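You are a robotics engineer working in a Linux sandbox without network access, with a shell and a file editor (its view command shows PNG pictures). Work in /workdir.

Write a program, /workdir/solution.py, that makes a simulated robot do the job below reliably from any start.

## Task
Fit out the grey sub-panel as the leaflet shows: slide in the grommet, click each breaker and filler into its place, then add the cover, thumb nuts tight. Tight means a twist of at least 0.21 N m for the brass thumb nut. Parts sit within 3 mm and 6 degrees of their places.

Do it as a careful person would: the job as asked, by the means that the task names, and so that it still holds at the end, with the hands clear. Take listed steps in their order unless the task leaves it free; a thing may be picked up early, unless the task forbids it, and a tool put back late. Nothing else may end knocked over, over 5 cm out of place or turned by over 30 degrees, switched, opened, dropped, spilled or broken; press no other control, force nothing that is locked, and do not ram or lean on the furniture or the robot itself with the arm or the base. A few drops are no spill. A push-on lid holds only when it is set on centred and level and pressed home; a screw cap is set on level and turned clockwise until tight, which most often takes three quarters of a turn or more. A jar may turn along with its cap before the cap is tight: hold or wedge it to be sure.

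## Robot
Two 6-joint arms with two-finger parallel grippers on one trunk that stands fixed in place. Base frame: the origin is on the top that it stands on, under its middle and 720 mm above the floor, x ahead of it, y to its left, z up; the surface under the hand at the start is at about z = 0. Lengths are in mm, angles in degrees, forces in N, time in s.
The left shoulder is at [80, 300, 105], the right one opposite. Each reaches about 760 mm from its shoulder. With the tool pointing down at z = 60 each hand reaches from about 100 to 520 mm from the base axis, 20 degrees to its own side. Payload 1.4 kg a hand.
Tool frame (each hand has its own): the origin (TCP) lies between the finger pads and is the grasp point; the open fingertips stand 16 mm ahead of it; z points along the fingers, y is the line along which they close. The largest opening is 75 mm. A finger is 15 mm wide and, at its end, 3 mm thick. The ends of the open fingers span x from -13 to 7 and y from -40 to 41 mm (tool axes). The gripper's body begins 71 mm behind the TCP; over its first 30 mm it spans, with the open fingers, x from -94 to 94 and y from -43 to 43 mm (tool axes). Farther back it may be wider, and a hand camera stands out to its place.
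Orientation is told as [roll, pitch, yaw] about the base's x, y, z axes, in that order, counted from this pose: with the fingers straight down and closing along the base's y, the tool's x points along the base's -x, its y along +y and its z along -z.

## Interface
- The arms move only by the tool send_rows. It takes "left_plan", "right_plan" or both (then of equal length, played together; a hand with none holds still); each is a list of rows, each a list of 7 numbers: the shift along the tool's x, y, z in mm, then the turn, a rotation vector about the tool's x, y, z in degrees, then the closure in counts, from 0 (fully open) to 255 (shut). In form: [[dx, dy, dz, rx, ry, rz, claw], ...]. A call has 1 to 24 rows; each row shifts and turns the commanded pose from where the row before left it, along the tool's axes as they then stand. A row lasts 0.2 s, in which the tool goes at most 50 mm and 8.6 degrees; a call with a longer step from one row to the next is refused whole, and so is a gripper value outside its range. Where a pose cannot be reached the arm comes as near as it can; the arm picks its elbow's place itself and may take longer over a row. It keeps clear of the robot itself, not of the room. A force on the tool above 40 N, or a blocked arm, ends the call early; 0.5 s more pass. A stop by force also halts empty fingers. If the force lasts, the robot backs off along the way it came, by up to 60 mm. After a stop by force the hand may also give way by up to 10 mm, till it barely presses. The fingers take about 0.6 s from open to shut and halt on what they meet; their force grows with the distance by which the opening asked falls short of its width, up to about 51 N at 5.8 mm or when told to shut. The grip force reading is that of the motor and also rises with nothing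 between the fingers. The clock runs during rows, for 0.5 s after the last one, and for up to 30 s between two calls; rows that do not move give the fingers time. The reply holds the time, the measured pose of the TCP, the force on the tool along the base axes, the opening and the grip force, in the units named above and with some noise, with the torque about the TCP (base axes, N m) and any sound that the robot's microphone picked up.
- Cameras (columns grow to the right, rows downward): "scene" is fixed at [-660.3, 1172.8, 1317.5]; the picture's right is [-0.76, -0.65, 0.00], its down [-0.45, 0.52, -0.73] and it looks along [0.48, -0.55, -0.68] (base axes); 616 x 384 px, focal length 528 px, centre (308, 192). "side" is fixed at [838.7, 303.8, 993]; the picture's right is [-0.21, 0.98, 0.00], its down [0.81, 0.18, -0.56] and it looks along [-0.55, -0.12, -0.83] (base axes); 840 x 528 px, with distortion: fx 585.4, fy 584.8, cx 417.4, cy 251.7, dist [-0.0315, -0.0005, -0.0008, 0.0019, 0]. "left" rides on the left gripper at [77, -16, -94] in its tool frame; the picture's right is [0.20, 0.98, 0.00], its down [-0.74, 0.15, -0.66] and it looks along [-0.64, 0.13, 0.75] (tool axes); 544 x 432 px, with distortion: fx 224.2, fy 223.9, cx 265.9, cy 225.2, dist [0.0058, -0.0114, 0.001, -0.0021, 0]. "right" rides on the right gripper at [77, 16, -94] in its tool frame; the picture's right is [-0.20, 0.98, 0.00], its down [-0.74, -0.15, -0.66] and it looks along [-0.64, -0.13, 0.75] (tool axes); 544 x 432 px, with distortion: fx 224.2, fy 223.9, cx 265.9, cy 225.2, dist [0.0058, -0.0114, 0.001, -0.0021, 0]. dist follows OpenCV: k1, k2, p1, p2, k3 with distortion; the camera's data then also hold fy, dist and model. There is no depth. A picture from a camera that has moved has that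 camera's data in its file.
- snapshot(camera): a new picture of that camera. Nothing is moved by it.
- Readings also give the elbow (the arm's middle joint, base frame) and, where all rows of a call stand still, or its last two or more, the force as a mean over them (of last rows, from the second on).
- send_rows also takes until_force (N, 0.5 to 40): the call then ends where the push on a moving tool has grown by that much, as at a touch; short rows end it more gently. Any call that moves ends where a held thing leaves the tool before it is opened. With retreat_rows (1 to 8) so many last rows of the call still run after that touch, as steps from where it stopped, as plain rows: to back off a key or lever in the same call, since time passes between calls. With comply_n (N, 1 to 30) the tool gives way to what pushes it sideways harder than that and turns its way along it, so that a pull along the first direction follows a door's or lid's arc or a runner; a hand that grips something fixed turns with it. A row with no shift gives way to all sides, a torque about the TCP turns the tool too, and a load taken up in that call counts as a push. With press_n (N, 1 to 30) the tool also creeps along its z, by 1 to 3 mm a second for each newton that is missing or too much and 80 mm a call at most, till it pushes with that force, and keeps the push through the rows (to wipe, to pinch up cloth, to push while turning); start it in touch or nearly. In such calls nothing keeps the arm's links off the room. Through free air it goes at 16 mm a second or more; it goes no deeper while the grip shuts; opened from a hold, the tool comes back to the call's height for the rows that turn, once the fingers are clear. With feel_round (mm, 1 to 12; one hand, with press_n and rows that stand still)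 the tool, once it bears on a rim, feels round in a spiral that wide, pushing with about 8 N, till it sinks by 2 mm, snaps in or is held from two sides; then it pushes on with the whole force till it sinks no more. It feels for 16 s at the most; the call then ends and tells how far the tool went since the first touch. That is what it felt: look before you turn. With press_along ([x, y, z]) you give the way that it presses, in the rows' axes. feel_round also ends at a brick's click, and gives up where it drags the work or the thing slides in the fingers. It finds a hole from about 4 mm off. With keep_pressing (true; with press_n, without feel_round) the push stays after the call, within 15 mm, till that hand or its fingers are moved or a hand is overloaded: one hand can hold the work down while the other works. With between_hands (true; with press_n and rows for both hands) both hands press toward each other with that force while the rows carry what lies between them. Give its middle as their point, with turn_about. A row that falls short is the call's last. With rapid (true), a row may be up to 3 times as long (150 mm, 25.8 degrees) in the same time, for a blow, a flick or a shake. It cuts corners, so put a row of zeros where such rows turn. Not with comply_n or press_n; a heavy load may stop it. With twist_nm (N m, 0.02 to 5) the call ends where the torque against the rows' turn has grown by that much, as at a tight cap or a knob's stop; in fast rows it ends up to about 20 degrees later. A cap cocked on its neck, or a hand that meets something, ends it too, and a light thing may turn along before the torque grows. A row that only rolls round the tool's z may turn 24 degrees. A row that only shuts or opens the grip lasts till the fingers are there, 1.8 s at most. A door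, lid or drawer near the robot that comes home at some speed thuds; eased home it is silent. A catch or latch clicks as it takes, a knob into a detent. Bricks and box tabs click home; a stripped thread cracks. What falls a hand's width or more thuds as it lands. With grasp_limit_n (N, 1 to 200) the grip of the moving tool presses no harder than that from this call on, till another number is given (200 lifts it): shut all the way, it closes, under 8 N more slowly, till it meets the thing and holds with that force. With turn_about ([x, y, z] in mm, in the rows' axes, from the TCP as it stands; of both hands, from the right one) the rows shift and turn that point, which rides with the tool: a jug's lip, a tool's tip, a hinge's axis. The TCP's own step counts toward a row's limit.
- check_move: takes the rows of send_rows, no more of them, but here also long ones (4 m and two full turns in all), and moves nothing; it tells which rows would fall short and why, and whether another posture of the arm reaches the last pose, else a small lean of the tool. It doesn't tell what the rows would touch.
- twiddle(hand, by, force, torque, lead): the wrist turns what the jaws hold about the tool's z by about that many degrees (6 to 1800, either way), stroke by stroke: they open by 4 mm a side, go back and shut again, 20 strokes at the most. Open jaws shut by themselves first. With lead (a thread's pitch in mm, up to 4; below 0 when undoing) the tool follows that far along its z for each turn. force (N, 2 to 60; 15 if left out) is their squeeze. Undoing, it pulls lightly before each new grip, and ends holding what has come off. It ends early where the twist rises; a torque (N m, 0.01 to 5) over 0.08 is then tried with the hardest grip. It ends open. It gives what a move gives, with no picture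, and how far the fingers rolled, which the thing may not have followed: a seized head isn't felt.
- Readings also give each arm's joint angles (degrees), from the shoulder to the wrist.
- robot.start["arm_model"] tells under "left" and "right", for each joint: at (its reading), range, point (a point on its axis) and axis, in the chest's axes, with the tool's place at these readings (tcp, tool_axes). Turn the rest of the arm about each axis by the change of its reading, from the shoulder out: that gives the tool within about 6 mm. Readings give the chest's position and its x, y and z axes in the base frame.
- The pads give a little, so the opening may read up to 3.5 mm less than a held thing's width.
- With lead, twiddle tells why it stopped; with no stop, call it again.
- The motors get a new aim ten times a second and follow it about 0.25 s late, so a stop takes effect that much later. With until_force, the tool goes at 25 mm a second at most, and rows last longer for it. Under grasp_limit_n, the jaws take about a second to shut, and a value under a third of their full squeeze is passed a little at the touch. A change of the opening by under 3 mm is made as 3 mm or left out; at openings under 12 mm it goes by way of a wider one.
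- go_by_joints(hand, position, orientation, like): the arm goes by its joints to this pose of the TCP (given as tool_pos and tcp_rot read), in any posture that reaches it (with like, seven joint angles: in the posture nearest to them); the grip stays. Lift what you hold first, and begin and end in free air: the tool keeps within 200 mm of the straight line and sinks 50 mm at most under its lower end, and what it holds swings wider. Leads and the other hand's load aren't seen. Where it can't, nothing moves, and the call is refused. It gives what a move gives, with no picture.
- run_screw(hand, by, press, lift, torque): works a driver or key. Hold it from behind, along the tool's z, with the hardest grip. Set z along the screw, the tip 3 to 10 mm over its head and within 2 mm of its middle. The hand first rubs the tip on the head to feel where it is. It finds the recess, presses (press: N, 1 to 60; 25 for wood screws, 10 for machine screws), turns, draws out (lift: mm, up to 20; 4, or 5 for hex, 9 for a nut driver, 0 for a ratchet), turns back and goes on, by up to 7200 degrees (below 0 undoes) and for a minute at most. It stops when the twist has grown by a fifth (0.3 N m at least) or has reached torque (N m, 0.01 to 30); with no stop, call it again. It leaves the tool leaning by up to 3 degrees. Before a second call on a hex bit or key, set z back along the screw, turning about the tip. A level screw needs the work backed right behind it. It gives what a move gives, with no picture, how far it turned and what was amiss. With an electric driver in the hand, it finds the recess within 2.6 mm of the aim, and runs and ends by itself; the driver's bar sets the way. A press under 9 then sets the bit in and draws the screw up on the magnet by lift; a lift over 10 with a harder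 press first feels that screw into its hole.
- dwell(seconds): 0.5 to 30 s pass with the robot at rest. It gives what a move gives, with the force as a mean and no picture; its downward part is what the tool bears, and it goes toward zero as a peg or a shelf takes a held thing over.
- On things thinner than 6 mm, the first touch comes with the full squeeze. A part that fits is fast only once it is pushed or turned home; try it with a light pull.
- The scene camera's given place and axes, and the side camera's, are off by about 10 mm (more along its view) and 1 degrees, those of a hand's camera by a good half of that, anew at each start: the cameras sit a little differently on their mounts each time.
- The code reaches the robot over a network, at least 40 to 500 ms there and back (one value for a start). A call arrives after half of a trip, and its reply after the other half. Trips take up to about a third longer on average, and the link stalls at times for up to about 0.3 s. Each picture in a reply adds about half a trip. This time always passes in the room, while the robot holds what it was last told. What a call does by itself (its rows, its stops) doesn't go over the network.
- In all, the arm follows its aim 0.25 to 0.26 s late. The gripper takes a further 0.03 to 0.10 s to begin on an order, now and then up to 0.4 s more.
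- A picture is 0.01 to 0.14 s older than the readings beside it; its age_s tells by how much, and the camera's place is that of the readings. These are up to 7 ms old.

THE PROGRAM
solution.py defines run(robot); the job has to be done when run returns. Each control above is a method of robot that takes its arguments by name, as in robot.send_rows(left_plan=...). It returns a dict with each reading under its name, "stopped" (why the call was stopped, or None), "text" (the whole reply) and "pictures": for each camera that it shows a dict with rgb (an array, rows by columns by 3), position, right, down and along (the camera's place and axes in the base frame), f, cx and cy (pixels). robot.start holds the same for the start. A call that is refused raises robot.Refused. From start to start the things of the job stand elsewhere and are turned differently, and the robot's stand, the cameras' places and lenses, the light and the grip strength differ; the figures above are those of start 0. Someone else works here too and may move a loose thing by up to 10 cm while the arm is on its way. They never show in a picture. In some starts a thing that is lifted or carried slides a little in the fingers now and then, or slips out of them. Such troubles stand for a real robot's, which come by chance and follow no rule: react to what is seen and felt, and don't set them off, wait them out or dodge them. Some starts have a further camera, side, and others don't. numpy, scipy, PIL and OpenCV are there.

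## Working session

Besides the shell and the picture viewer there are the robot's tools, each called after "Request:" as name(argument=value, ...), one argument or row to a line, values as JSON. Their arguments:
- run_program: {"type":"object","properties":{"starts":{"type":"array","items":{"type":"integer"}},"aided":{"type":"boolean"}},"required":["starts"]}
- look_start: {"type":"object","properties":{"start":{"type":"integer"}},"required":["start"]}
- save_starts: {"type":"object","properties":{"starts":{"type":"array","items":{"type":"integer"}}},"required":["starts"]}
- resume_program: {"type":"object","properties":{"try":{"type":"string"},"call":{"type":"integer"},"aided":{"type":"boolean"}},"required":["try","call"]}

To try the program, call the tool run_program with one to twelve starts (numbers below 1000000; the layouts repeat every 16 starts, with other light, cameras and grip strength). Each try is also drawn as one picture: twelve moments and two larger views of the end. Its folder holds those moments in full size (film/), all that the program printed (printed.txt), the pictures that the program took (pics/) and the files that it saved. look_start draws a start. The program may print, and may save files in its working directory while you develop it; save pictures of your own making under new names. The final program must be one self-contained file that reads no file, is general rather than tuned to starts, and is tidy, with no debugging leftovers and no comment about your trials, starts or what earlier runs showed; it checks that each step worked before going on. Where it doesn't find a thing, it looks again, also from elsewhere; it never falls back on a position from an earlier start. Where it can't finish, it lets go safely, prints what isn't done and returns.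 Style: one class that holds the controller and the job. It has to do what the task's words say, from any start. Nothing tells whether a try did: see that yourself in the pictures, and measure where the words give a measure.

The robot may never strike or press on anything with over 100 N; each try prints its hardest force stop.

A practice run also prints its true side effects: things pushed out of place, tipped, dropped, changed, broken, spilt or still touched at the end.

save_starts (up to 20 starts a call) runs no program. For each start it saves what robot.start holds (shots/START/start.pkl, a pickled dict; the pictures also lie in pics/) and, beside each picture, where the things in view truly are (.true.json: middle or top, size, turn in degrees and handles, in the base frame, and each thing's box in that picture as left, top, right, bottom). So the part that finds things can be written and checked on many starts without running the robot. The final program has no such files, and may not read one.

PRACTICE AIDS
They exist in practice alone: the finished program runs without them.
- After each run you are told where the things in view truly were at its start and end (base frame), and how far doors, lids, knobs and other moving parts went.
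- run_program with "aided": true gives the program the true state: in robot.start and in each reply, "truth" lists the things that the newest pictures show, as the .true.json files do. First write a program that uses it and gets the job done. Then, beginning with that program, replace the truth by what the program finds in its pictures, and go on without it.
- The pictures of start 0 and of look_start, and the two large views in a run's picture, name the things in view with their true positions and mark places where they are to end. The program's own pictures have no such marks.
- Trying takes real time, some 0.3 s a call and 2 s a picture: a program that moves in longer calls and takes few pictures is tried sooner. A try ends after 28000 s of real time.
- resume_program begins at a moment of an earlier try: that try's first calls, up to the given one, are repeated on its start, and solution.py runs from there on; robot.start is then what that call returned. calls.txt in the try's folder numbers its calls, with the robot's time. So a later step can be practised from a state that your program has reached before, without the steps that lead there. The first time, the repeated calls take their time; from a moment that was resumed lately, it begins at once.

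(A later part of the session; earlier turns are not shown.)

```bash
cd /workdir; cat src/d_filter.py src/e_look.py
```

```text
class PanelFitter:
    """The controller and the job."""

    def __init__(self, robot):
        self.robot = robot
        self.troubles = (RuntimeError, ValueError, robot.Refused)
        self.random = np.random.default_rng(0)
        self.things = []
        self.entered = 0
        self.panel = None
        self.working = None
        self.done = 0
        self.clicked = False
        self.losses = []
        self.covariance = np.diag(np.r_[TRUNK_ERRORS, ARM_ERRORS, ARM_ERRORS] ** 2)
        self.trunk_errors = np.zeros(3)
        self.arms = [Record(name=name, side=side, states=3 + np.arange(len(ARM_ERRORS)) + i * len(ARM_ERRORS),
                            errors=np.zeros(len(ARM_ERRORS)), joints=None, claw=0, load=None, spheres=arm_spheres(side),
                            lens=robot.start["pictures"][name], grey=np.zeros(3), finger_looks=0, panel_looks=0)
                     for i, (name, side) in enumerate((("right", -1), ("left", 1)))]
        self.read(robot.start)
        for arm in self.arms:
            arm.given_mount = inverse(chain(arm.side, arm.joints)[6]) @ camera_pose(arm.lens)

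    # What is known of the arms and the things: one Kalman filter.

    def read(self, reply):
        """Take in a reply's readings. Joints that have moved have new play."""
        self.clicked |= "snap" in reply.get("text", "")
        for arm in self.arms:
            roll, pitch, yaw = reply[arm.name + "_tcp_rot"]
            tool = shift(*reply[arm.name + "_tool_pos"]) @ turn(Z, yaw) @ turn(Y, pitch) @ turn(X, roll) @ DOWN
            joints = solve_joints(arm.side, tool)
            if arm.joints is not None:
                kept, play = np.exp(-norm(joints - arm.joints) / 25 - np.abs(joints - arm.joints) / 10), arm.states[PLAY]
                arm.errors[PLAY] *= kept
                self.covariance[play] *= kept[:, None]
                self.covariance[:, play] *= kept
                self.covariance[play, play] += ARM_ERRORS[PLAY] ** 2 * (1 - kept**2)
            arm.joints, arm.width = joints, reply[arm.name + "_grip_width"]
            arm.force, arm.moment = np.array(reply[arm.name + "_contact_force"]), np.array(reply[arm.name + "_moment"])
            if arm.load:
                arm.load.pose = self.tool(arm) @ arm.load.grip

    def trunk(self):
        height, roll, pitch = self.trunk_errors
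        return shift(z=height) @ turn(X, roll) @ turn(Y, pitch)

    def links(self, arm, joints=None):
        """Where the arm's links and its tool truly are at these readings, by default the present ones."""
        joints = arm.joints if joints is None else joints
        bias = (error_terms(arm.side, joints) * arm.errors[JOINT_ERRORS].reshape(4, 6)).sum(-2)
        links = self.trunk() @ chain(arm.side, joints + bias)
        links[..., 6, :, :] = links[..., 6, :, :] @ shift(*arm.errors[HAND_ERROR])
        return links

    def joints_for(self, arm, tool):
        """The readings at which the tool truly has these poses."""
        true = solve_joints(arm.side, inverse(self.trunk()) @ tool @ shift(*-arm.errors[HAND_ERROR]))
        return true - (error_terms(arm.side, true - arm.errors[:6]) * arm.errors[JOINT_ERRORS].reshape(4, 6)).sum(-2)

    def tool(self, arm):
        return self.links(arm)[6]

    @staticmethod
    def mount(arm):
        return nudge(arm.given_mount, arm.errors[MOUNT_ERROR])

    def add(self, arm, kind, pose, doubt):
        """Enter a thing that rests where the arm has seen or left it; its x, y and yaw join the filter."""
        taken = {thing.states[0] for thing in self.things}
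        states = np.arange(3) + next(i for i in itertools.count(self.arms[-1].states[-1] + 1, 3) if i not in taken)
        self.entered += 1
        thing = Record(number=self.entered, kind=kind, shape=SHAPES[kind], pose=pose, states=states, sightings=0, misses=0,
                       seen_from=np.zeros(3), votes=np.zeros(len(CLOUD_ROWS)), failures=[], stray=False)
        self.covariance = np.pad(self.covariance, (0, max(0, states[-1] + 1 - len(self.covariance))))
        self.covariance[states] = self.covariance[:, states] = 0
        self.covariance[states, states] = np.square(doubt)
        ties = np.eye(len(self.covariance))
        ties[states] = 2 * ties[states] - self.sensitivity(arm, thing, pose)[[0, 1, 5]]
        self.covariance = ties @ self.covariance @ ties.T
        self.things.append(thing)
        return thing

    def forget(self, thing):
        self.things = [other for other in self.things if other is not thing]

    def doubt(self, thing):
        """A thing may have moved: it has to be found anew, beginning where it was."""
        thing.misses += 1
        self.losses = [(kind, pose) for kind, pose in self.losses if kind != thing.kind or norm((pose - thing.pose)[:3, 3]) > 60]
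        self.losses.append((thing.kind, thing.pose))

    def sensitivity(self, arm, thing, pose):
        """How the thing's pose, as the arm's camera sees it, changes with each state."""
        links, slopes = self.links(arm), np.zeros((6, len(self.covariance)))
        axes = np.r_[links[range(6), :3, JOINT_AXES], links[6, :3, :3].T, np.eye(3)[:2]]
        pivots = np.r_[links[:6, :3, 3], np.tile((links[6] @ self.mount(arm))[:3, 3], (3, 1)), np.zeros((2, 3))]
        turns = -np.c_[np.radians(np.cross(axes, pose[:3, 3] - pivots)), axes].T
        shifts = np.r_[-links[6, :3, :3], np.zeros((3, 3))]
        slopes[:, arm.states[MOUNT_ERROR]] = np.c_[shifts, turns[:, 6:9]]
        if thing:
            slopes[:, arm.states[JOINT_ERRORS]] = np.tile(turns[:, :6], 4) * error_terms(arm.side, arm.joints).ravel()
            slopes[:, arm.states[HAND_ERROR]] = shifts
            slopes[Z, 0], slopes[:, 1:3] = -1, turns[:, 9:]
            slopes[[0, 1, 5], thing.states] = 1
        return slopes

    def absorb(self, view, thing, fit, floor):
        """Correct the filter by the fit of a thing, or with none of the fingers; floor is a fit's own error."""
        arm, before = view.arm, view.camera
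        softening = np.linalg.inv(np.eye(6) + fit.information @ np.diag(np.repeat(floor, 3) ** 2))
        information, evidence = softening @ fit.information, softening @ fit.evidence
        change = np.zeros(len(self.covariance))
        for _ in range(3):
            moved = view.camera @ inverse(before)
            axes, seen = np.kron(np.eye(2), moved[:3, :3]), moved @ fit.pose
            slopes = axes.T @ self.sensitivity(arm, thing, seen)
            miss = axes.T @ twist_between(thing.pose if thing else self.tool(arm), seen) + slopes @ change
            reach = self.covariance @ slopes.T
            gain = reach @ np.linalg.inv(np.eye(6) + information @ slopes @ reach)
            step = gain @ (information @ miss + evidence) - change
            change += step
            self.trunk_errors += step[:3]
            for other in self.arms:
                other.errors += step[other.states]
            for other in self.things:
                x, y, yaw = step[other.states]
                other.pose = nudge(other.pose, (x, y, 0, 0, 0, yaw))
            view.camera = self.tool(arm) @ self.mount(arm)
        if arm.load:
            arm.load.pose = self.tool(arm) @ arm.load.grip
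        self.covariance -= gain @ information @ reach.T
        self.covariance = (self.covariance + self.covariance.T) / 2

    # Looking.

    def view_of(self, arm, picture):
        """A hand camera's picture, white-balanced on the grey fingers, which also tell how it is mounted."""
        rgb = picture["rgb"].astype(np.float32) / 255
        mask = hand_mask(picture, arm.side, arm.width, self.mount(arm))
        arm.grey += np.median(rgb[cv2.erode(1 - mask, np.ones((31, 31))) > 0], 0) + 0.01
        rgb *= arm.grey.mean() / arm.grey
        view = Record(arm=arm, lens=picture, rgb=rgb, colour=rgb @ OPPONENTS.T, clear=np.ones_like(mask),
                      camera=self.tool(arm) @ self.mount(arm), others=[self.body(other) for other in self.arms if other is not arm])
        view.brightness = table_brightness(view.colour)
        if arm.finger_looks < 4 and arm.width > OPEN_WIDTH - 1:
            self.fit_fingers(view)
        view.clear = hand_mask(picture, arm.side, arm.width, self.mount(arm))
        return view

    def fit_fingers(self, view):
        arm, rows = view.arm, []
        for corners in finger_outline(arm.side, arm.width):
            for start, end in zip(corners, corners[1:]):
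                count = max(2, int(norm(end - start) / 2.5))
                rows += [(*(start + (end - start) * (i + 0.5) / count), *(start - end) / norm(end - start), 0.6, 0.8, 0)
                         for i in range(count)]
        edges, tool = np.array(rows), self.tool(arm)
        slopes = self.sensitivity(arm, None, tool)
        spread = slopes @ self.covariance @ slopes.T
        start = tool if arm.finger_looks else rough_align(view, edges, tool, 2 * spread, (5, 3, 2), self.random)
        fit = align(view, edges, start, tool, spread, (4, 3, 2, 2))
        if fit.share > 0.55:
            self.absorb(view, None, fit, (0.3, 0.1))
            arm.finger_looks += 1
        return fit

    def body(self, arm, margin=0):
        """An arm's links and hand as boxes, for the other arm to avoid and for pictures to leave out."""
        links = self.links(arm)
        boxes = [("other", about(42), about(42), (0, 300), links[1]), ("other", (0, 290), about(42), (10, 105), links[2]),
                 ("other", (-48, 96), about(48), (-120, 0), links[3]),
                 ("other", (-94, 107), about(60), (-166, -70), links[6]), ("other", (-65, 7), about(60), (-70, 16), links[6])]
        form = shape(boxes)
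        form.half += margin
        return Record(kind="arm", shape=form, pose=np.eye(4))

    def surroundings(self):
        """The walls, and what lies beyond this work place."""
        middle = self.panel.pose[Y, 3] if self.panel else -280
        wall, end = middle + WALL_BESIDE_PANEL, middle - WALL_BESIDE_PANEL - 30
        boxes = [("other", (720, 900), about(2000), (0, 900)), ("other", (-200, 900), (wall, wall + 200), (0, 900)),
                 ("other", (-2000, -70), about(2000), (-1, 0)), ("other", about(2000), (end - 2000, end), (-1, 0))]
        return [FIXTURES] + [Record(shape=shape([box]), pose=np.eye(4)) for box in boxes]

    def scenery(self, view, skip=None):
        """All that may show in a picture."""
        return [thing for thing in self.things + [view.arm.load] if thing and thing is not skip] + view.others

    def neighbours(self, view, thing, pose):
        """What may show in front of a thing or behind it."""
        eye = view.camera[:3, 3]
        line = carry(pose, thing.shape.middle[None])[0] - eye
        others = [FIXTURES]
        for other in self.scenery(view, thing):
            offset = carry(other.pose, other.shape.middle[None])[0] - eye
            aside = norm(np.cross(offset, line)) / norm(line)
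            if aside < other.shape.radius + 1.5 * thing.shape.radius * max(1, norm(offset) / norm(line)):
                others.append(other)
        return others

    def fit(self, view, thing, start, expected, spread, reach=7):
        """Fit a thing's edges to a picture."""
        fit, others = Record(pose=start), self.neighbours(view, thing, start)
        for reaches in ((reach, 0.6 * reach + 1, 3), (3, 2, 2)):
            edges = seen_edges(view, thing, fit.pose, others)
            if len(edges) < 12:
                return None
            fit = align(view, edges, fit.pose, expected, spread, reaches)
        away = twist_between(expected, fit.pose)
        fit.surprise = away @ np.linalg.solve(spread, away)
        return fit

    def colours_of(self, view, thing, pose):
        """The share of the thing that has the right colours at this pose, and the clouds that its cap shows."""
        patch = chart(view, pixels_over(view, carry(pose, thing.shape.corners), 700), self.neighbours(view, thing, pose))
        depth, material, _ = cast(view.camera[:3, 3], patch.rays, gather([Record(shape=thing.shape, pose=pose)]))
        shows = depth < patch.depth
        cap = shows & (material == NUMBER.get(thing.kind))
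        match = (patch.likeness[shows, material[shows]].sum() + 1) / (shows.sum() + 2)
        return match, patch.clouds[cap].sum(0) / (cap.sum() + 30)

    def spread_of(self, view, thing):
        slopes = self.sensitivity(view.arm, thing, thing.pose)
        return slopes @ self.covariance @ slopes.T + np.diag(np.repeat(np.maximum(standards(thing).floor, (1, 0.4)) / 2, 3) ** 2)

    def track(self, view, thing):
        """Measure a known thing anew. True: it is there. False: it should show but doesn't. None: can't tell.

        One picture can't measure a thing that lies askew; it only shows if its colours are gone."""
        middle = carry(thing.pose, thing.shape.middle[None])
        distance = norm(middle[0] - view.camera[:3, 3])
        showing = sample(view.clear, pixels_of(view, carry(thing.pose, thing.shape.footprint))).mean()
        needs = standards(thing)
        if showing < needs.showing or distance > SIGHT + thing.shape.radius:
            return None
        if thing.kind in GRASPS and askew(thing.kind, thing.pose[None])[0] == 2:
            return None if self.colours_of(view, thing, thing.pose)[0] > 0.4 else False
        spread = self.spread_of(view, thing)
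        doubt = np.sqrt(np.trace(spread[:3, :3])) + np.radians(np.sqrt(np.trace(spread[3:, 3:]))) * thing.shape.radius / 2
        doubt *= view.lens["f"] / distance
        for rough in (False, True) if doubt < 5 or not thing.sightings else (True, True):
            start = thing.pose
            if rough:
                edges = seen_edges(view, thing, start, [])
                if len(edges) < 20:
                    return None
                start = rough_align(view, edges, start, 4 * spread, (5, 3.5, 2.5, 2), self.random)
            fit = self.fit(view, thing, start, thing.pose, spread)
            if not fit or len(fit.edges) < (100 if thing is self.panel else 30):
                return None
            match, cap = self.colours_of(view, thing, fit.pose)
            coloured = match > (0.35 if thing.sightings > 1 and fit.share > 0.62 else 0.55)
            if fit.share > needs.share and fit.support > needs.support and coloured and fit.surprise < 30:
                if thing.kind == "nut" and wrong_way_up(view, fit.pose):
                    return False
                self.absorb(view, thing, fit, needs.floor)
                self.count_sighting(view, thing, fit, cap)
                return True
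        return False

    @staticmethod
    def count_sighting(view, thing, fit, cap):
        """A sighting counts if it is from a new place and fixes the thing both ways.

        All of them decide a cap's colour. Glare whitens any cap, so a little colour is enough."""
        thing.misses = 0
        if fit.hold > (1 if thing.shape.radius < 100 else 3) and norm(view.camera[:3, 3] - thing.seen_from) > 40:
            thing.sightings, thing.seen_from = thing.sightings + 1, view.camera[:3, 3]
        thing.votes += cap
        if thing.kind in POLES:
            votes = {colour: thing.votes @ (CLOUD_NAMES == colour) for colour in POLES} | {"white": 0.05 * thing.votes.sum()}
            votes[thing.kind] += 0.02
            thing.kind = max((colour for colour in POLES if POLES[colour] == POLES[thing.kind]), key=votes.get)
            thing.shape = SHAPES[thing.kind]

    def missing(self):
        """The kinds of which fewer are known for sure than there have to be."""
        known = [thing.kind for thing in self.things if thing.sightings > 1 and not thing.misses]
        known += [arm.load.kind for arm in self.arms if arm.load] + INVENTORY[:self.done]
        return [kind for kind in TUMBLES if known.count(kind) < INVENTORY.count(kind)]

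    def guesses(self, view, seed, scenery):
        """What could rest where a pixel looks, and how much of the picture each guess explains."""
        for kind, tumbles in TUMBLES.items():
            form = SHAPES[kind]
            spot = on_level(view, seed[None], min(form.middle[Z], 25))[0]
            reach = min(1.6 * form.radius + 10, form.radius + 50) * view.lens["f"] / norm(spot - view.camera[:3, 3])
            window = np.clip([seed - reach, seed + reach], 0, view.clear.shape[::-1])
            patch = chart(view, np.transpose(grid(*np.linspace(*window, 22).T)), scenery)
            telling = patch.likeness[:, NUMBER.get(kind, form.material[0])] - patch.explained
            if (telling > 0.5).sum() > (2 if form.radius < 100 else 25):
                for tumble, usual in tumbles:
                    pose, gain = best_rest(view, patch, form, resting(kind, tumble), spot[:2], self.random)
                    rays = rays_of(view, seed + 3.0 * np.array([(0, 0), (0, 1), (0, -1), (1, 0), (-1, 0)]))
                    if np.isfinite(cast(view.camera[:3, 3], rays, gather([Record(shape=form, pose=pose)]))[0]).any():
                        yield Record(gain=gain * np.ptp(window, axis=0).prod(), usual=usual, kind=kind, shape=form, pose=pose)

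    def shortlist(self, view, guesses):
        """The two best guesses, by their colours, their edges and how usual they are."""
        most = max([guess.gain for guess in guesses], default=0)
        guesses = [guess for guess in guesses if guess.gain > 0.8 * most]
        for guess in guesses:
            fit = len(guesses) > 1 and self.fit(view, guess, guess.pose, guess.pose, np.diag(np.square([4, 4, 1, 1, 1, 7])))
            guess.merit = guess.gain / most + (fit.share if fit else 0) + 0.15 * guess.usual
        return sorted(guesses, key=lambda guess: -guess.merit)[:2]

    def discover(self, view):
        """Enter what the picture shows and the map lacks, from the thickest unexplained patch on."""
        height, width = view.clear.shape
        pixels = np.transpose(grid(np.arange(0, width, 4.0), np.arange(0, height, 4.0)))
        untried, changed = np.ones((height // 4, width // 4), np.uint8), True
        for _ in range(12):
            if changed:
                scenery = [thing for thing in self.scenery(view) if not getattr(thing, "misses", 0)] + self.surroundings()
                whole = chart(view, pixels, scenery)
                distance = norm(on_level(view, whole.pixels, 15) - view.camera[:3, 3])
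                cells = tuple((whole.pixels // 4).astype(int).T[::-1])
                odd = np.zeros_like(untried)
                odd[cells] = (whole.explained < 0.35) & (distance < SIGHT + 40)
            thickness = (cv2.distanceTransform(odd, cv2.DIST_L2, 3) * untried)[cells] - 0.5
            thickness *= np.where(thickness > 1, 4 * distance / view.lens["f"], 0)
            if thickness.max() < 5 or not self.missing():
                return
            seed = whole.pixels[thickness.argmax()]
            radius = (1.5 * thickness.max() + 12) * view.lens["f"] / distance[thickness.argmax()] / 4
            cv2.circle(untried, tuple(map(int, seed // 4)), int(radius), 0, -1)
            guesses = self.shortlist(view, list(self.guesses(view, seed, scenery)))
            changed = any(self.admit(view, guess.kind, guess.pose) for guess in guesses)

    def admit(self, view, kind, pose):
        """Try a guess; if it holds, it takes the place of what it contradicts."""
        if kind not in self.missing():
            return False
        doubted = [thing for thing in self.things if thing.misses]
        self.things = [thing for thing in self.things if not thing.misses]
        slack = 3 + SHAPES[kind].radius / 20
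        thing = self.add(view.arm, kind, pose, (slack, slack, 7 if SHAPES[kind].radius < 100 else 3))
        found = self.track(view, thing) and thing.sightings > 0
        self.things += doubted
        for other in [other for other in self.things if found and other is not thing]:
            if room_around(carry(thing.pose, thing.shape.footprint), 0, [other]).min() < -5:
                if other is not self.panel and (other.misses or other.sightings < 2):
                    self.forget(other)
                else:
                    found = False
        if found:
            alike = [other for other in self.things if other.kind == kind]
            if len(alike) > INVENTORY[self.done:].count(kind):
                self.forget(max(alike, key=lambda other: (other.misses, -other.sightings)))
        else:
            self.forget(thing)
        return found

    def bar_guesses(self, view):
        """Poses of the panel, from patches that could be its copper bus bar."""
        redness = np.minimum(view.colour[..., 1], view.colour[..., 1] - 2 * view.colour[..., 2])
        warm = (redness > 0.045) & (view.colour[..., 0] > 0.3) & (view.clear > 0)
        _, labels, stats, _ = cv2.connectedComponentsWithStats(cv2.erode(warm.astype(np.uint8), np.ones((3, 3))))
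        for label in np.flatnonzero((stats[:, 4] > 120) & (stats[:, 4] < 9000)):
            spots = on_level(view, np.argwhere(labels == label)[:, ::-1], 16)[:, :2]
            centre, sides, angle = cv2.minAreaRect(spots.astype(np.float32))
            if 8 < min(sides) < 26 and 60 < max(sides) < 210:
                yaw = (angle + 90 * (sides[0] > sides[1]) + 90) % 180 - 90
                for slide in {0, *np.round(np.array([-1, 1]) * max(0, 78 - max(sides) / 2) / 15) * 15}:
                    yield shift(*centre) @ turn(Z, yaw) @ shift(y=slide)

    def seek_panel(self, view):
        """Find the panel without trusting the arm's readings."""
        for guess in self.bar_guesses(view):
            panel = self.panel or self.add(view.arm, "panel", guess, (60, 60, 20))
            ray = (guess[:3, 3] - view.camera[:3, 3]) / norm(guess[:3, 3] - view.camera[:3, 3])
            loose = np.diag(np.square([3.0, 3, 3, 4, 4, 3]))
            loose[:3, :3] += 20**2 * np.outer(ray, ray) + 10**2 * np.outer(guess[:3, Y], guess[:3, Y])
            edges = seen_edges(view, panel, guess, [])
            if len(edges) > 300:
                start = rough_align(view, edges, guess, loose, (7, 5, 3.5, 2.5, 2), self.random)
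                fit = self.fit(view, panel, start, panel.pose, self.spread_of(view, panel))
                if fit and fit.share > 0.53 and fit.agrees.sum() > 230 and fit.surprise < 30:
                    self.absorb(view, panel, fit, standards(panel).floor)
                    self.panel = panel
                    return True
            if not self.panel:
                self.forget(panel)
        return False
```

```bash
cd /workdir; cat src/f_move.py src/g_plan.py
```

```text
    # Moving.

    def obstacles(self, arm, skip=None):
        """All that the arm has to avoid. The leaflet is taken to be everywhere until it is found."""
        others = [thing for thing in self.things if thing is not skip] + self.surroundings()[:3]
        if not any(thing.kind == "leaflet" and thing.sightings > 1 for thing in self.things):
            others.append(Record(shape=shape([("other", (0, 90), about(2000), (0, 320))]), pose=shift(500) @ turn(Y, 29)))
        return others + [self.body(other, 15) for other in self.arms if arm and other is not arm]

    def clutter(self):
        """Where something unknown may lie: low on the table and, while a thing is lost, on the panel."""
        boxes = [("other", about(2000), about(2000), (-100, 55))]
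        if self.losses:
            boxes.append(("other", about(108), about(125), (0, 110), self.panel.pose))
        return [Record(shape=shape([box]), pose=np.eye(4)) for box in boxes]

    def clearance(self, arm, joints, width, obstacles, load=None, floor=0):
        """How far the arm keeps from everything, itself and its own axis too, at each of these readings.

        The load is points in the tool's frame."""
        links, spheres = self.links(arm, joints), arm.spheres
        points = np.concatenate([carry(links[:, link], spheres[spheres[:, 0] == link, 1:4]) for link in (1, 2, 3, 6)], 1)
        points += (spheres[:, 5] * np.reshape(width, (-1, 1)) / 2)[..., None] * links[:, 6, None, :3, Y]
        beside_upper_arm = carry(inverse(links[:, 1]), points[:, spheres[:, 0] == 6])
        beside_upper_arm[..., Z] -= np.clip(beside_upper_arm[..., Z], 0, 264)
        own = (norm(beside_upper_arm) - 42 - spheres[spheres[:, 0] == 6, 4]).min(1)
        own = np.minimum(own, (inverse(links[:, 0]) @ links[:, 4])[:, X, 3] - 30)
        radii = spheres[:, 4]
        if load is not None:
            points = np.concatenate([points, carry(links[:, 6], load)], 1)
            radii = np.pad(radii, (0, load.shape[-2]))
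        return np.minimum(own, np.minimum(points[..., Z] - radii - floor, room_around(points, radii, obstacles)).min(1))

    def slack(self, arm, joints):
        """How many degrees the nearest joint is from its limit, as read or truly; -1 out of reach."""
        margins = np.minimum(joints - JOINT_LOW + np.minimum(arm.errors[:6], 0), JOINT_HIGH - joints - np.maximum(arm.errors[:6], 0))
        return np.nan_to_num(margins.min(-1), nan=-1)

    def allowed(self, arm, tools, opening):
        """Whether the robot lets the tool go through these poses.

        By its own readings, it keeps a margin between its body and the fingers as they stand."""
        stations = self.eased(arm, np.array(tools))[0]
        as_read = Record(side=arm.side, spheres=arm.spheres, errors=np.zeros_like(arm.errors))
        if self.clearance(as_read, stations, opening, [FIXTURES], floor=-np.inf).min() > 38:
            return True
        self.engage(arm)
        if not arm.load and abs(arm.width - opening) > 6:
            self.withdraw(arm)
            self.set_fingers(arm, opening)
        above = self.eased(arm, shift(50, 0, 80) @ tools[0])[0]
        above = np.where(np.isnan(above), stations[0], above)
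        tools = chain(arm.side, np.r_[np.linspace(arm.joints, above, 14), stations])[:, 6]
        rows = twist_between(np.eye(4), inverse(tools[:-1]) @ tools[1:])
        text = self.robot.check_move(**{arm.name + "_plan": [[*map(float, row), 0] for row in rows]})["text"]
        short = max(map(int, re.findall(r"\d+", text.split("(")[0])), default=0)
        return "no clear posture" not in text and (short <= len(rows) - len(stations) or "robot's body" not in text)

    def may_handle(self, arm, pose, hold):
        """Whether the robot lets the hand take or leave a thing at this pose."""
        tool = pose @ hold.tool
        return self.allowed(arm, [tool @ shift(z=-BACK_OFF), tool, shift(z=LIFT) @ tool], hold.opening)

    def eased(self, arm, tools):
        """Readings for these tool poses, leant outward as little as brings them within reach, and that lean."""
        outward = tools[..., :2, 3] - (60, arm.side * SHOULDER_Y)
        bearing = shift(*np.moveaxis(tools[..., :3, 3], -1, 0)) @ turn(Z, np.degrees(np.arctan2(outward[..., Y], outward[..., X])))
        joints, leans = np.full(tools.shape[:-2] + (6,), np.nan), np.zeros(tools.shape[:-2])
        for lean in (24, 16, 10, 6, 3, 0):
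            trial = self.joints_for(arm, bearing @ turn(Y, -lean) @ inverse(bearing) @ tools)
            good = self.slack(arm, trial) > 0.5
            joints[good], leans[good] = trial[good], lean
        return joints, leans

    def send(self, arm, rows, **options):
        """Send rows of shift and turn, with the arm's present claw; the last reply."""
        for first in range(0, len(rows), 24):
            plan = [[*map(float, row), arm.claw] for row in rows[first:first + 24]]
            reply = self.robot.send_rows(**{arm.name + "_plan": plan}, **options)
            self.read(reply)
            self.check_load(arm)
            if reply["stopped"]:
                break
        return reply

    def follow(self, arm, way, pace, **options):
        """Go through these readings, from the present ones, at a share of the top speed."""
        tools = [chain(arm.side, arm.joints)[6:]]
        for start, end in zip([arm.joints] + way, way):
            coarse = chain(arm.side, np.linspace(start, end, 9))[:, 6]
            steps = twist_between(coarse[:-1], coarse[1:])
            count = int(8 * max(norm(steps[:, :3]).max() / 46, norm(steps[:, 3:]).max() / 8) / pace) + 1
            tools.append(chain(arm.side, np.linspace(start, end, count + 1)[1:])[:, 6])
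        tools = np.concatenate(tools)
        rows = twist_between(np.eye(4), inverse(tools[:-1]) @ tools[1:])
        return self.send(arm, np.r_[rows, np.zeros((1, 6))], **options)

    def route(self, arm, goal, width, blind):
        """Readings by way of which the arm gets clear to the goal; blind, it keeps above whatever may lie about.

        Random moves, mostly upward, branch out from both ends till two of them can be joined."""
        obstacles, ends = self.obstacles(arm) + self.clutter() * blind, np.array([arm.joints, goal])
        load = carry(arm.load.grip, arm.load.shape.hull) if arm.load else None
        rooms, tools = self.clearance(arm, ends, width, obstacles, load), chain(arm.side, ends)[:, 6]

        def clear(start, end):
            path = np.linspace(start, end, int(np.abs(end - start).max() / 2.5) + 3)
            away = chain(arm.side, path)[:, 6, None] - tools
            away = norm(away[..., :3, 3]) + 30 * norm(away[..., :3, X])
            wanted = (rooms - 1.5 + 0.15 * away).min(1).clip(None, self.berth(arm))
            return all((self.clearance(arm, path[part], width, obstacles, load) > wanted[part]).all()
                       for part in (slice(2, None, 5), slice(None)))

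        if clear(*ends):
            return [goal]
        trees = [[[end]] for end in ends]
        for trial in range(500):
            grown, other = trees[trial % 2], trees[1 - trial % 2]
            branch = grown[self.random.integers(len(grown))]
            detour = self.random.normal(size=6) * (0.4, 0.7, 0.7, 0.6, 0.5, 0.5) - (0, 0.7, 0.4, 0, 0, 0)
            via = branch[-1] + self.random.uniform(0, 0.15) * (other[0][0] - branch[-1])
            via = (via + self.random.uniform(3, min(6 + trial / 2, 35)) * detour).clip(JOINT_LOW + 5, JOINT_HIGH - 5)
            if clear(branch[-1], via):
                grown.append(branch + [via])
                for rest in (other[0], other[-1])[:len(other)]:
                    if clear(via, rest[-1]):
                        way = (grown[-1] + rest[::-1])[::1 - trial % 2 * 2]
                        for i in range(len(way) - 2, 0, -1):
                            if clear(way[i - 1], way[i + 1]):
                                del way[i]
                        return way[1:]
        raise RuntimeError(f"no clear way for the {arm.name} arm")

    @staticmethod
    def berth(arm):
        """The distance to keep from things on the way."""
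        return 16 if arm.panel_looks > 3 else 35

    def withdraw(self, arm, blind=False):
        """Get a hand out of a tight spot, by short steps, till its load is clear or its empty fingers could open and shut."""
        load = carry(arm.load.grip, arm.load.shape.hull) if arm.load else None
        obstacles, widths = self.obstacles(arm), [arm.width] if arm.load else [0, 25, 50, OPEN_WIDTH]
        for step in range(6):
            here, tool = np.tile(arm.joints, (len(widths), 1)), self.tool(arm)
            if self.clearance(arm, here, widths, obstacles + self.clutter() * blind, load).min() > 6:
                return
            ways = np.array([(0, 0, 1), -tool[:3, Z]])
            ways = np.r_[ways, ways.mean(0) + 0.4 * self.random.normal(size=(30, 3))]
            ends = shift(*25 * ways.T / norm(ways)) @ tool
            joints = self.eased(arm, ends)[0]
            good = np.flatnonzero(np.isfinite(joints).all(1))
            if len(good):
                path = np.linspace(arm.joints, joints[good], 5)[1:].reshape(-1, 6)
                rooms = self.clearance(arm, path, arm.width, obstacles, load).reshape(4, -1).min(0)
                feet = self.clearance(arm, joints[good], OPEN_WIDTH, [FIXTURES], floor=-np.inf)
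                merits = rooms.clip(None, 4) + feet.clip(None, 25) / 6 + 2 * ways[good, Z] / norm(ways[good]) + (good < 2)
                self.glide(arm, ends[good[(merits + step / 2 * self.random.random(len(good))).argmax()]], until_force=25)

    def travel(self, arm, goal, width=None, blind=False):
        """Go through free air to these readings, with empty fingers set to a width."""
        self.withdraw(arm)
        if width is not None and width < arm.width - 5:
            self.set_fingers(arm, width)
        arm.claw = arm.claw if width is None else claw_for(width)
        for pace in (0.9, 0.5, 0.3):
            reply = self.follow(arm, self.route(arm, goal, max(arm.width, width or 0), blind), pace)
            if not reply["stopped"] and np.abs(arm.joints - goal).max() < 8:
                return
        raise RuntimeError(f"the {arm.name} arm is held up")

    def glide(self, arm, tool, pace=0.3, **options):
        """Go straight to a true pose of the tool, leaning only where it is out of reach."""
        start = self.tool(arm)
        twist = twist_between(start, tool)
        shares = np.linspace(0, 1, int(norm(twist[:3]) / 20) + 2)[1:]
        way = self.eased(arm, nudge(start, np.outer(shares, twist)))[0]
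        if np.isnan(way).any():
            raise RuntimeError(f"the {arm.name} arm cannot reach")
        return self.follow(arm, list(way), pace, **options)

    def settle(self, arm, tool, tolerance, tries=4):
        """Correct what the soft joints leave of a short move, by less after an overshoot; how far off the tool stays."""
        miss = np.zeros(6)
        for tries_left in range(tries, -1, -1):
            before, miss = miss, twist_between(self.tool(arm), tool)
            if norm(miss[:3]) + 0.5 * norm(miss[3:]) < tolerance or not tries_left:
                return norm(miss[:3])
            step = miss * (0.6 if miss @ before < 0 else 1)
            if self.glide(arm, nudge(self.tool(arm), step))["stopped"] or norm(arm.force) > 18:
                raise RuntimeError(f"the {arm.name} hand has met something")

    def move_by(self, arm, steps, **options):
        """Send rows that shift and turn the tool along the base's axes."""
        return self.send(arm, steps @ np.kron(np.eye(2), self.tool(arm)[:3, :3]), **options)

    def relax(self, arm):
        """Give way to what pushes and turns the tool, till it barely presses."""
        for _ in range(4):
            if norm(arm.force) > 3.5 or norm(arm.moment) > 0.2:
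                self.move_by(arm, np.array([[*np.clip(1.5 * arm.force, -15, 15), *np.clip(4 * arm.moment, -2, 2)], np.zeros(6)]))

    def set_fingers(self, arm, width):
        arm.claw = claw_for(width)
        self.send(arm, np.zeros((3, 6)))

    def park(self, arm):
        """Fold the arm away to its own side."""
        postures = np.array([(arm.side * swing, -20, 18, -12, 0, 0) for swing in (95, 75, 55, 35, 15, 0, -20)], float)
        room = self.clearance(arm, postures, OPEN_WIDTH, self.obstacles(arm))
        posture = postures[room.clip(None, 24).round().argmax()]
        if np.abs(posture - arm.joints).max() > 4:
            self.travel(arm, posture, OPEN_WIDTH, blind=True)

    def engage(self, arm):
        """Make room for the arm that is to work."""
        for other in self.arms:
            if other is not arm and self.working is not arm:
                self.park(other)
        self.working = arm

    # Planning which hand takes a thing how, and where it is set down on the way.

    def station_costs(self, arm, thing, pose, holds, lift, level):
        """The cost of taking or leaving the thing at a pose by each of the grasps; inf where that can't be done.

        The thing comes or goes by a lift, of which the first part is level."""
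        grips = np.array([hold.tool for hold in holds])
        tools, openings = pose @ grips, np.array([hold.opening for hold in holds])
        obstacles = self.obstacles(None, thing)
        exact = self.joints_for(arm, np.stack([tools, shift(z=level) @ tools]))
        eased, leans = self.eased(arm, np.stack([tools @ shift(z=-BACK_OFF), shift(z=lift) @ tools]))
        slack = self.slack(arm, exact).min(0)
        good = (slack > 1) & np.isfinite(eased).all((0, 2)) & (leans[0] <= 16)
        costs = np.full(len(holds), np.inf)
        if good.any():
            touch, backed, lifted, openings = exact[0, good], eased[0, good], eased[1, good], openings[good]
            widths = np.array([hold.width for hold in holds])[good]
            empty = self.clearance(arm, np.r_[touch, (touch + backed) / 2, backed], np.tile(openings, 3), obstacles)
            shut = self.clearance(arm, np.r_[touch, lifted], np.tile(widths, 2), obstacles)
            room = np.r_[empty, shut].reshape(5, -1).min(0)
            tips = carry(tools[good], np.array([(-7, 0, 16), (6, 0, 16)]))[..., Z].min(1)
            crowding = np.where(room > tips - 1.5, 0.3, 1) * 8 / room.clip(0.1)
            load = carry(self.links(arm, lifted)[:, 6] @ inverse(grips[good]), thing.shape.hull)
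            before = room_around(carry(pose, thing.shape.hull), 0, obstacles).min()
            free = room_around(load, 0, obstacles).min(1) > (2 if level else min(2, before - 2))
            costs[good] = np.where((room > 1.5) & free, crowding + 3 / slack[good] + leans[:, good].sum(0) / 15, np.inf)
        return costs

    def spots(self, thing, count, spare):
        """Random poses in which the thing could be left on the open table; if need be, also in unusual ways or as it is."""
        tumbles = [tumble for tumble, usual in TUMBLES[thing.kind] if usual or spare]
        tumbles += [flattened(thing.pose), *LEANS.get(thing.kind, [])] * spare
        rests = self.random.choice([resting(thing.kind, tumble) for tumble in tumbles], 4 * count)
        x, y, yaw = self.random.uniform((110, -450, 0), (480, 500, 360), (4 * count, 3)).T
        poses = shift(x, y + self.panel.pose[Y, 3]) @ turn(Z, yaw) @ rests
        obstacles, clear = self.obstacles(None, thing), []
        for part in np.array_split(poses, count // 50):
            outline = carry(part, thing.shape.footprint)
            outline[..., Z] = 2
            clear.append((room_around(outline, 0, obstacles).min(1) > 24) & (room_around(outline, 15, [self.panel]).min(1) > 30))
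        return poses[np.concatenate(clear)][:count]

    def plan(self, thing, place, spare=False):
        """The first move of the cheapest chain that brings the thing to its place, or with none out of the way."""
        holds = GRASPS[thing.kind] + (spare_grasps(thing, self.random) if spare else [])
        poses = np.concatenate([[thing.pose, *self.goals(place)] if place else [thing.pose], self.spots(thing, 700, spare)])
        middles, numbers = carry(poses, thing.shape.middle[None])[:, 0], np.arange(len(poses))
        is_goal = np.isin(numbers, (1, 2)) if place else norm(middles - middles[0]) > 150
        is_place = is_goal & bool(place)
        grips = np.array([hold.tool for hold in holds])
        costs = np.full((len(poses), len(self.arms), len(holds)), np.inf)
        possible = (poses[:, None, Z, :3] * grips[:, :3, Z]).sum(-1) < -0.65
        possible[is_place] &= [hold.fits for hold in holds]
        ups, tumbles = np.unique(poses[:, Z].round(2), axis=0, return_inverse=True)
        for a, arm in enumerate(self.arms):
            hand = arm.spheres[arm.spheres[:, 0] == 6]
            lowest = (carry(grips, hand[:, 1:4]) @ ups[:, :3].T + ups[:, 3] - hand[:, 4:5]).min(1).T[tumbles.ravel()]
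            p, h = np.nonzero(possible & (lowest > 1.5) & (norm(middles[:, :2] - (60, arm.side * SHOULDER_Y)) < 670)[:, None])
            slack = self.slack(arm, self.joints_for(arm, poses[p] @ grips[h]))
            costs[p, a, h] = np.where(slack > 1, 1 + 3 / slack.clip(1), np.inf)
            if place and place.kind == "nut" and len(self.stroke(arm, place, 9)) < 5:
                costs[is_place, a] = np.inf
        extra = np.zeros_like(costs) + [hold.cost for hold in holds]
        extra[is_place] += [hold.tilt / 5 for hold in holds]
        extra[1:] += (norm(middles[1:] - middles[0]) + norm(middles[1:] - middles[1]) * bool(place))[:, None, None] / 400
        extra[1:] += 8 * askew(thing.kind, poses[1:])[:, None, None]
        for a, h in thing.failures:
            extra[0, a, h:h + 1] += 4 if thing.failures.count((a, h)) < 2 else np.inf
        checked = np.zeros(len(poses), bool)
        for trial in range(130):
            if trial == 110:
                costs[~checked] = np.inf
            total, steps = cheapest_chain((costs + extra).reshape(len(poses), -1), is_goal)
            if not np.isfinite(total):
                break
            unchecked = [p for p in [0] + [p for _, p in steps[::-1]] if not checked[p]]
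            if not unchecked:
                (a, h), p = divmod(steps[0][0], len(holds)), steps[0][1]
                barred = [end for end in (0, p) if not self.may_handle(self.arms[a], poses[end], holds[h])]
                if not barred:
                    return Record(thing=thing, arm=self.arms[a], hold=holds[h], choice=(a, h), pose=poses[p], last=is_place[p], cost=total)
                costs[barred, a, h] = np.inf
                continue
            p = unchecked[0]
            checked[p] = True
            for a, arm in enumerate(self.arms):
                left = np.flatnonzero(np.isfinite(costs[p, a]))
                if len(left):
                    heights = (place.lift, place.level) if is_place[p] else (LIFT, 0)
                    costs[p, a, left] = self.station_costs(arm, thing, poses[p], [holds[h] for h in left], *heights)
        return None

    def plan_set_down(self, arm):
        """A spot, a little away from here, at which the load can be left as it lies in the fingers."""
        thing = arm.load
        hold = Record(tool=inverse(thing.grip), width=thing.width, opening=min(thing.width + 16, OPEN_WIDTH))
        poses = self.spots(thing, 2000, True)
        tools = poses @ hold.tool
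        good = (tools[:, Z, Z] < -0.5) & (self.slack(arm, self.joints_for(arm, tools)) > 4)
        ways = np.abs(norm(tools[:, :3, 3] - self.tool(arm)[:3, 3]) - 160) + 300 * (1 - poses[:, Z, Z]) + 600 * askew(thing.kind, poses)
        for pose in poses[good][ways[good].argsort()[:80]]:
            cost = self.station_costs(arm, thing, shift(z=3) @ pose, [hold], LIFT, 0)[0]
            if np.isfinite(cost) and self.may_handle(arm, pose, hold):
                return Record(arm=arm, hold=hold, pose=pose)
        raise RuntimeError(f"there is no spot to leave the {thing.kind}")

    def pushing_hand(self, arm, thing, way, length):
        """The clearest poses of the shut hand for pushing a thing along a level way, and how clear they are."""
        obstacles, middle = self.obstacles(None, thing), carry(thing.pose, thing.shape.middle[None])[0]
        back = middle - way * (200 - cast(middle - 200 * way, way[None], gather([thing]))[0][0])
        low, high = np.array([(-45, -45, -180, 7, 7), (45, 45, 180, 22, max(middle[Z], 10))])
        trials, best = self.random.uniform(low, high, (900, 5)), Record(room=-np.inf)
        for shrink in (0.1, 0.08, 0.06, 0.04, 0.02, 0):
            roll, pitch, yaw, gap, height = trials.T
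            starts = (shift(*(back[:2] - np.outer(gap, way[:2])).T, height) @ turn(X, roll) @ turn(Y, pitch) @ turn(Z, yaw)
                      @ DOWN @ shift(z=-16))
            ends = shift(*np.outer(way, length + gap - 5)) @ starts
            stations = [starts @ shift(z=-BACK_OFF), starts, (starts + ends) / 2, ends, ends @ shift(z=-BACK_OFF)]
            joints = self.joints_for(arm, np.stack(stations))
            good = np.flatnonzero(self.slack(arm, joints).min(0) > 2)[:100]
            if not len(good):
                break
            rooms = np.r_[self.clearance(arm, joints[:, good].reshape(-1, 6), 0, obstacles),
                          self.clearance(arm, joints[:2, good].reshape(-1, 6), 0, [thing])].reshape(7, -1).min(0)
            order = good[np.argsort(gap[good] / 10 + height[good] / 20 - rooms.clip(None, 6))[:6]]
            best = Record(room=rooms[good == order[0]][0], arm=arm, stations=[station[order[0]] for station in stations])
            nearby = self.random.choice(trials[order], 50) + self.random.normal(size=(50, 5)) * shrink * (high - low)
            trials = np.r_[trials[order], nearby.clip(low, high)]
        return best

    def plan_shove(self, thing):
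        """A push with the shut fingertips that brings a thing to where it is easier to take."""
        obstacles, pushes, shoves = self.obstacles(None, thing), [], []
        holds = [hold for hold in GRASPS[thing.kind] if (thing.pose @ hold.tool)[Z, Z] < -0.65]
        before = room_around(carry(thing.pose, thing.shape.hull), 0, obstacles).min()
        for heading, length in zip(*grid(np.arange(0, 360, 15), (45, 75, 110))):
            way = (self.panel.pose @ turn(Z, heading))[:3, X]
            poses = shift(*np.outer(way, np.linspace(10, length, 6))) @ thing.pose
            room = room_around(carry(poses, thing.shape.hull), 0, obstacles).min()
            if room > min(2, before - 2) and poses[-1, X, 3] > 50:
                chances = sum(np.isfinite(self.station_costs(arm, thing, poses[-1], holds, LIFT, 0)).sum() for arm in self.arms)
                merit = np.log(chances + 0.1) + min(room, 10) / 5 - length / 60 + self.random.random()
                pushes += [(merit, way, length, poses[-1])] * int(chances > 0)
        for _, way, length, pose in (8 * sorted(pushes, key=lambda push: -push[0]))[:24]:
            for shove in (self.pushing_hand(arm, thing, way, length) for arm in self.arms):
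                shove.thing, shove.pose = thing, pose
                shoves += [shove] * int(shove.room > 0 and self.allowed(shove.arm, shove.stations, 0))
            if any(shove.room > 4 for shove in shoves):
                break
        return max(shoves, key=lambda shove: shove.room, default=None)
```

```bash
cd /workdir; cat src/i_handle.py; cat t105.py; cat dev.py; cat x4.py
```

```text
    # Taking and leaving things.

    def check_load(self, arm):
        """Raise if what the hand held is gone."""
        if arm.load and arm.width < arm.load.width - 7:
            thing, arm.load = arm.load, None
            self.doubt(thing)
            raise RuntimeError(f"the {thing.kind} has slipped out of the fingers")

    def measure_load(self, view):
        """Measure how the held thing lies in the fingers. It is trusted to lie as it did unless it has clearly slid."""
        arm, thing = view.arm, view.arm.load
        tool = self.tool(arm)
        lever = np.eye(6)
        lever[:3, 3:] = np.radians(np.cross(np.eye(3), thing.grip[:3, 3])).T
        lever = np.kron(np.eye(2), tool[:3, :3]) @ lever
        firm, loose = (lever @ np.diag(np.square((slide, 0.4, slide, 0.4, swing, 0.4))) @ lever.T
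                       for slide, swing in ((0.15, 0.1), (5, 8)))
        fit, edges = self.fit(view, thing, thing.pose, thing.pose, firm, 3), seen_edges(view, thing, thing.pose, [])
        if not fit:
            return False
        for start in (thing.pose, rough_align(view, edges, thing.pose, loose, (5, 3.5, 2.5, 2), self.random)):
            slid = self.fit(view, thing, start, thing.pose, loose)
            if slid and slid.share > fit.share + 0.12:
                fit = slid
        if fit.share > 0.45:
            thing.pose, thing.grip = fit.pose, inverse(tool) @ fit.pose
        return fit.share > 0.45

    def take(self, move):
        """Grip a thing, after a last look at it, and lift it."""
        arm, thing, hold = move.arm, move.thing, move.hold
        thing.failures.append(move.choice)
        self.engage(arm)
        self.travel(arm, self.eased(arm, thing.pose @ hold.tool @ shift(z=-BACK_OFF))[0], hold.opening)
        self.look(arm)
        if thing.misses or not any(other is thing for other in self.things):
            raise RuntimeError(f"the {thing.kind} is not where it was")
        self.glide(arm, thing.pose @ hold.tool @ shift(z=-BACK_OFF + 8))
        if self.glide(arm, thing.pose @ hold.tool @ shift(z=-3), until_force=20)["stopped"]:
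            self.doubt(thing)
            raise RuntimeError(f"the fingers have met something at the {thing.kind}")
        self.track(self.glance(arm), thing)
        if self.settle(arm, thing.pose @ hold.tool, 1.2, 4) > 5:
            raise RuntimeError(f"the fingers do not get to the {thing.kind}")
        self.set_fingers(arm, 0)
        if not -5 < arm.width - hold.width < 2.5:
            self.doubt(thing)
            self.set_fingers(arm, hold.opening)
            raise RuntimeError(f"the fingers do not hold the {thing.kind} as they should")
        thing.width, thing.grip = arm.width, centred(inverse(self.tool(arm)) @ thing.pose, inverse(hold.tool))
        self.forget(thing)
        arm.load = thing
        self.glide(arm, shift(z=LIFT) @ self.tool(arm))

    def tool_for(self, arm, pose):
        """The tool's pose that brings its load to this one."""
        return pose @ inverse(arm.load.grip)

    def bring(self, arm, pose, lift):
        """Carry the load to a place above a pose, and look how it lies in the fingers there."""
        above = self.eased(arm, shift(z=lift) @ self.tool_for(arm, pose))[0]
        if np.isnan(above).any():
            raise RuntimeError(f"the {arm.name} arm cannot reach")
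        self.travel(arm, above)
        self.measure_load(self.look(arm))

    def check_room(self, arm, pose):
        """Raise if the load has slid so that the hand can't leave it at this pose."""
        joints = self.joints_for(arm, self.tool_for(arm, pose)[None])
        if self.slack(arm, joints)[0] < -1 or self.clearance(arm, joints, arm.width + 6, self.obstacles(None))[0] < -2:
            raise RuntimeError(f"the {arm.load.kind} lies badly in the fingers")

    def press(self, arm, force, count, steps=0):
        """Push straight down for some rows, which shift and turn by the steps along the base's axes."""
        self.move_by(arm, np.zeros((count, 6)) + steps, press_n=force, press_along=[*map(float, -self.tool(arm)[Z, :3])])

    def let_go(self, arm, opening):
        """Open the fingers and draw them back."""
        self.relax(arm)
        arm.load = None
        self.set_fingers(arm, opening)
        self.glide(arm, self.tool(arm) @ shift(z=-BACK_OFF))

    def set_down(self, move):
        """Leave the load on the table, and find it there again."""
        arm, kind = move.arm, move.arm.load.kind
        self.bring(arm, move.pose, LIFT)
        self.check_room(arm, shift(z=3) @ move.pose)
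        if self.glide(arm, shift(z=8) @ self.tool_for(arm, move.pose), until_force=15)["stopped"]:
            self.look(arm)
            raise RuntimeError(f"the {kind} has met something on its way down")
        self.settle(arm, shift(z=4) @ self.tool_for(arm, move.pose), 2, 2)
        self.press(arm, 3, 4)
        x, y, _, _, _, yaw = twist_between(move.pose, arm.load.pose)
        thing = self.add(arm, kind, settled(arm.load.shape, nudge(move.pose, (x, y, 0, 0, 0, yaw))), (3, 3, 3))
        thing.sightings, thing.votes = 2, arm.load.votes
        self.let_go(arm, move.hold.opening)
        if not is_flat(thing.pose):
            self.doubt(thing)
        self.look(arm)

    def shove(self, move):
        """Push a thing along the table with the shut fingertips."""
        arm, thing, before = move.arm, move.thing, move.thing.pose[:3, 3]
        backed, start, _, end, _ = move.stations
        thing.failures = []
        self.engage(arm)
        self.travel(arm, self.joints_for(arm, backed), 0)
        self.look(arm)
        if thing.misses:
            raise RuntimeError(f"the {thing.kind} is not where it was")
        correction = shift(*thing.pose[:3, 3] - before)
        self.glide(arm, correction @ backed @ shift(z=8))
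        if not self.glide(arm, correction @ start @ shift(z=-3), until_force=15)["stopped"]:
            self.settle(arm, correction @ start, 2, 2)
            self.glide(arm, correction @ end, until_force=15)
            thing.pose = shift(*(self.tool(arm) - end)[:2, 3]) @ move.pose
        self.covariance[thing.states, thing.states] += np.square((10, 10, 15))
        self.doubt(thing)
        self.glide(arm, self.tool(arm) @ shift(z=-BACK_OFF))
from dev import *
run=sys.argv[1];L=open(f'runs/{run}/log.txt').read()
for n in looks(run):
    if n>int(sys.argv[2]): break
    J,arm,pic=prelook(run,n)
    if arm.name!=sys.argv[3]: continue
    l=re.search(r'#%d look .(.*)'%n,L);ts=re.findall(r'([a-z]{3})(\d+):([\d.]+)/([\d.]+)(!?)',l[1]) if l else []
    known={t.number for t in J.things if t.sightings>2 or t is J.panel};ts=[t for t in ts if int(t[1]) in known]
    print(n,arm.joints.round().astype(int),'off',arm.errors[:6].round(1),'sag',arm.errors[12:18].round(1)[3:5],'ok %d bad %d'%(sum(not t[4] for t in ts),sum(bool(t[4]) for t in ts)),[t[3] for t in ts if not t[4]][:2], pic.get('age_s'))
import glob,pickle,time,sys
from dat import *
exec(''.join(open(f).read() for f in sorted(glob.glob('src/[a-y]_*.py'))))
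np.set_printoptions(precision=2,suppress=True,linewidth=200)
def fake(D):
    st=dict(D[0]['read']);st['pictures']={'left':D[0],'right':D[1]};return Record(start=st)
def drawfit(view,fits,s=1.0,text='',rows=350):
    im=cv2.resize((255*np.clip(view.rgb[:,:,::-1],0,1)**.8).astype(np.uint8),None,fx=s,fy=s,interpolation=cv2.INTER_CUBIC)
    for u,ok in fits:
        for p,w in zip(u,ok): cv2.circle(im,tuple((((p+.5)*s-.5)*16).astype(int).tolist()),12,(0,255,0) if w else (0,0,255),-1,cv2.LINE_AA,4)
    im=im[:int(rows*s)].copy();cv2.putText(im,text,(2,im.shape[0]-6),0,.6,(0,255,255),2);return im
def dots(view,fit): return edge_pixels(view,fit.edges,fit.pose)[1],fit.agrees
from truth import truth
KIND={'blue':'blue','yellow':'yellow','red':'red','green':'green','white':'white','black':'grommet','grey':'cover','brass':'nut','leaflet':'leaflet'}
def true_things(s):
    out=[]
    for t in truth(s%16):
        k=KIND.get(t['name'].split()[0])
        if not k: continue
        x,y,z=t['centre'];a=t['yaw']
        if k in POLES and t['tilt']>45: T=shift(x,y,POLES[k]*PITCH/2-.4)@turn(Z,a+180*(k=='white'))@turn(Y,90)@turn(Z,90)@shift(z=-SHAPES[k].middle[2])
        elif k=='leaflet': T=shift(x,y)@turn(Z,a+90)@shift(-96.5)
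        else: T=shift(x,y)@turn(Z,a+90*(k in('cover','grommet')))
        out.append((k,T))
    return out
def calibrate(s,verbose=False):
    D=data(s)[0];J=PanelFitter(fake(D));out=[];ab=J.absorb
    def absorb(view,thing,fit,floor):
        if thing and thing.kind=='panel':
            w=twist_between(thing.pose,fit.pose);out.append('%s%.1f/%.1f'%(view.arm.name[0],norm(w[:3]),norm(w[3:])))
        ab(view,thing,fit,floor)
    J.absorb=absorb
    for i,d in enumerate(D):
        J.read(d['read']);arm=J.arms[d['hand']=='left'];v=J.view_of(arm,d)
        ok=arm.panel_looks>=2 and J.track(v,J.panel) or J.seek_panel(v)
        arm.panel_looks+=ok
    J.absorb=ab
    if verbose: print(s,' '.join(out));print('  ',J.panel.pose[:2,3],J.arms[0].errors[:6],J.arms[1].errors[:6],np.sqrt(np.diag(J.covariance))[:6])
    return J,D
import zlib
def looks(run): return sorted(int(f.split('/')[-1][:-4]) for f in glob.glob(f'runs/{run}/lk/*.pkl'))
def state(run,n,kind='ck'):
    J=PanelFitter.__new__(PanelFitter);J.__dict__.update(pickle.load(open(f'runs/{run}/ck/{n}.pkl','rb')));return refresh(J)
def refresh(J):
    if not hasattr(J,"robot"): J.robot=Record()
    J.robot.check_move=lambda **k:{"text":""}
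    for t in J.things+[a.load for a in J.arms if a.load]: t.__dict__.setdefault('stray',False)
    J.losses=[(k,shift(*p) if p.ndim==1 else p) for k,p in J.__dict__.get('losses',[])]
    for t in J.things+[a.load for a in J.arms if a.load]:
        if len(t.votes)!=len(CLOUD_ROWS): t.votes=1.*(CLOUD_NAMES==t.kind)+(t.kind=='white')*(CLOUD_NAMES=='light')
    for a in J.arms: a.spheres=arm_spheres(a.side)
    return J
def prelook(run,n):
    pre,name,pic,tr=pickle.loads(zlib.decompress(open(f'runs/{run}/lk/{n}.pkl','rb').read()));J=PanelFitter.__new__(PanelFitter);J.__dict__.update(pickle.loads(pre))
    J.robot=Record(snapshot=lambda camera:{'pictures':{name:pic}});J.truth=tr;return refresh(J),J.arms[name=='left'],pic
def crop(v,c,text='',z=3,h=100,fits=()):
    im=drawfit(v,fits,z,rows=432);im=cv2.copyMakeBorder(im,h,h,h,h,0);c=(np.array(c)*z).astype(int).clip(0,(544*z,432*z))+h;im=im[c[1]-h:c[1]+h,c[0]-h:c[0]+h].copy()
    for i,t in enumerate(text.split('\n')): cv2.putText(im,t,(2,12+13*i),0,.42,(0,255,255))
    return im
def run(robot):
    J=begin(robot,STATE,CALL)
    try:
        if not STATE: J.work()
        else:
            if any(a.load for a in J.arms) or TIDY: J.tidy_hand(J.working)
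            for place in PLACES[J.done:]: J.fill(place)
            for arm in J.arms: J.park(arm)
    except Exception: J.flush();log(traceback.format_exc());print('FAILED',end=' ')
    print('done',J.done,'calls',J.robot.n,'cpu %.0f'%time.process_time(),'MB',__import__('resource').getrusage(0).ru_maxrss//1000)
TIDY=False
```

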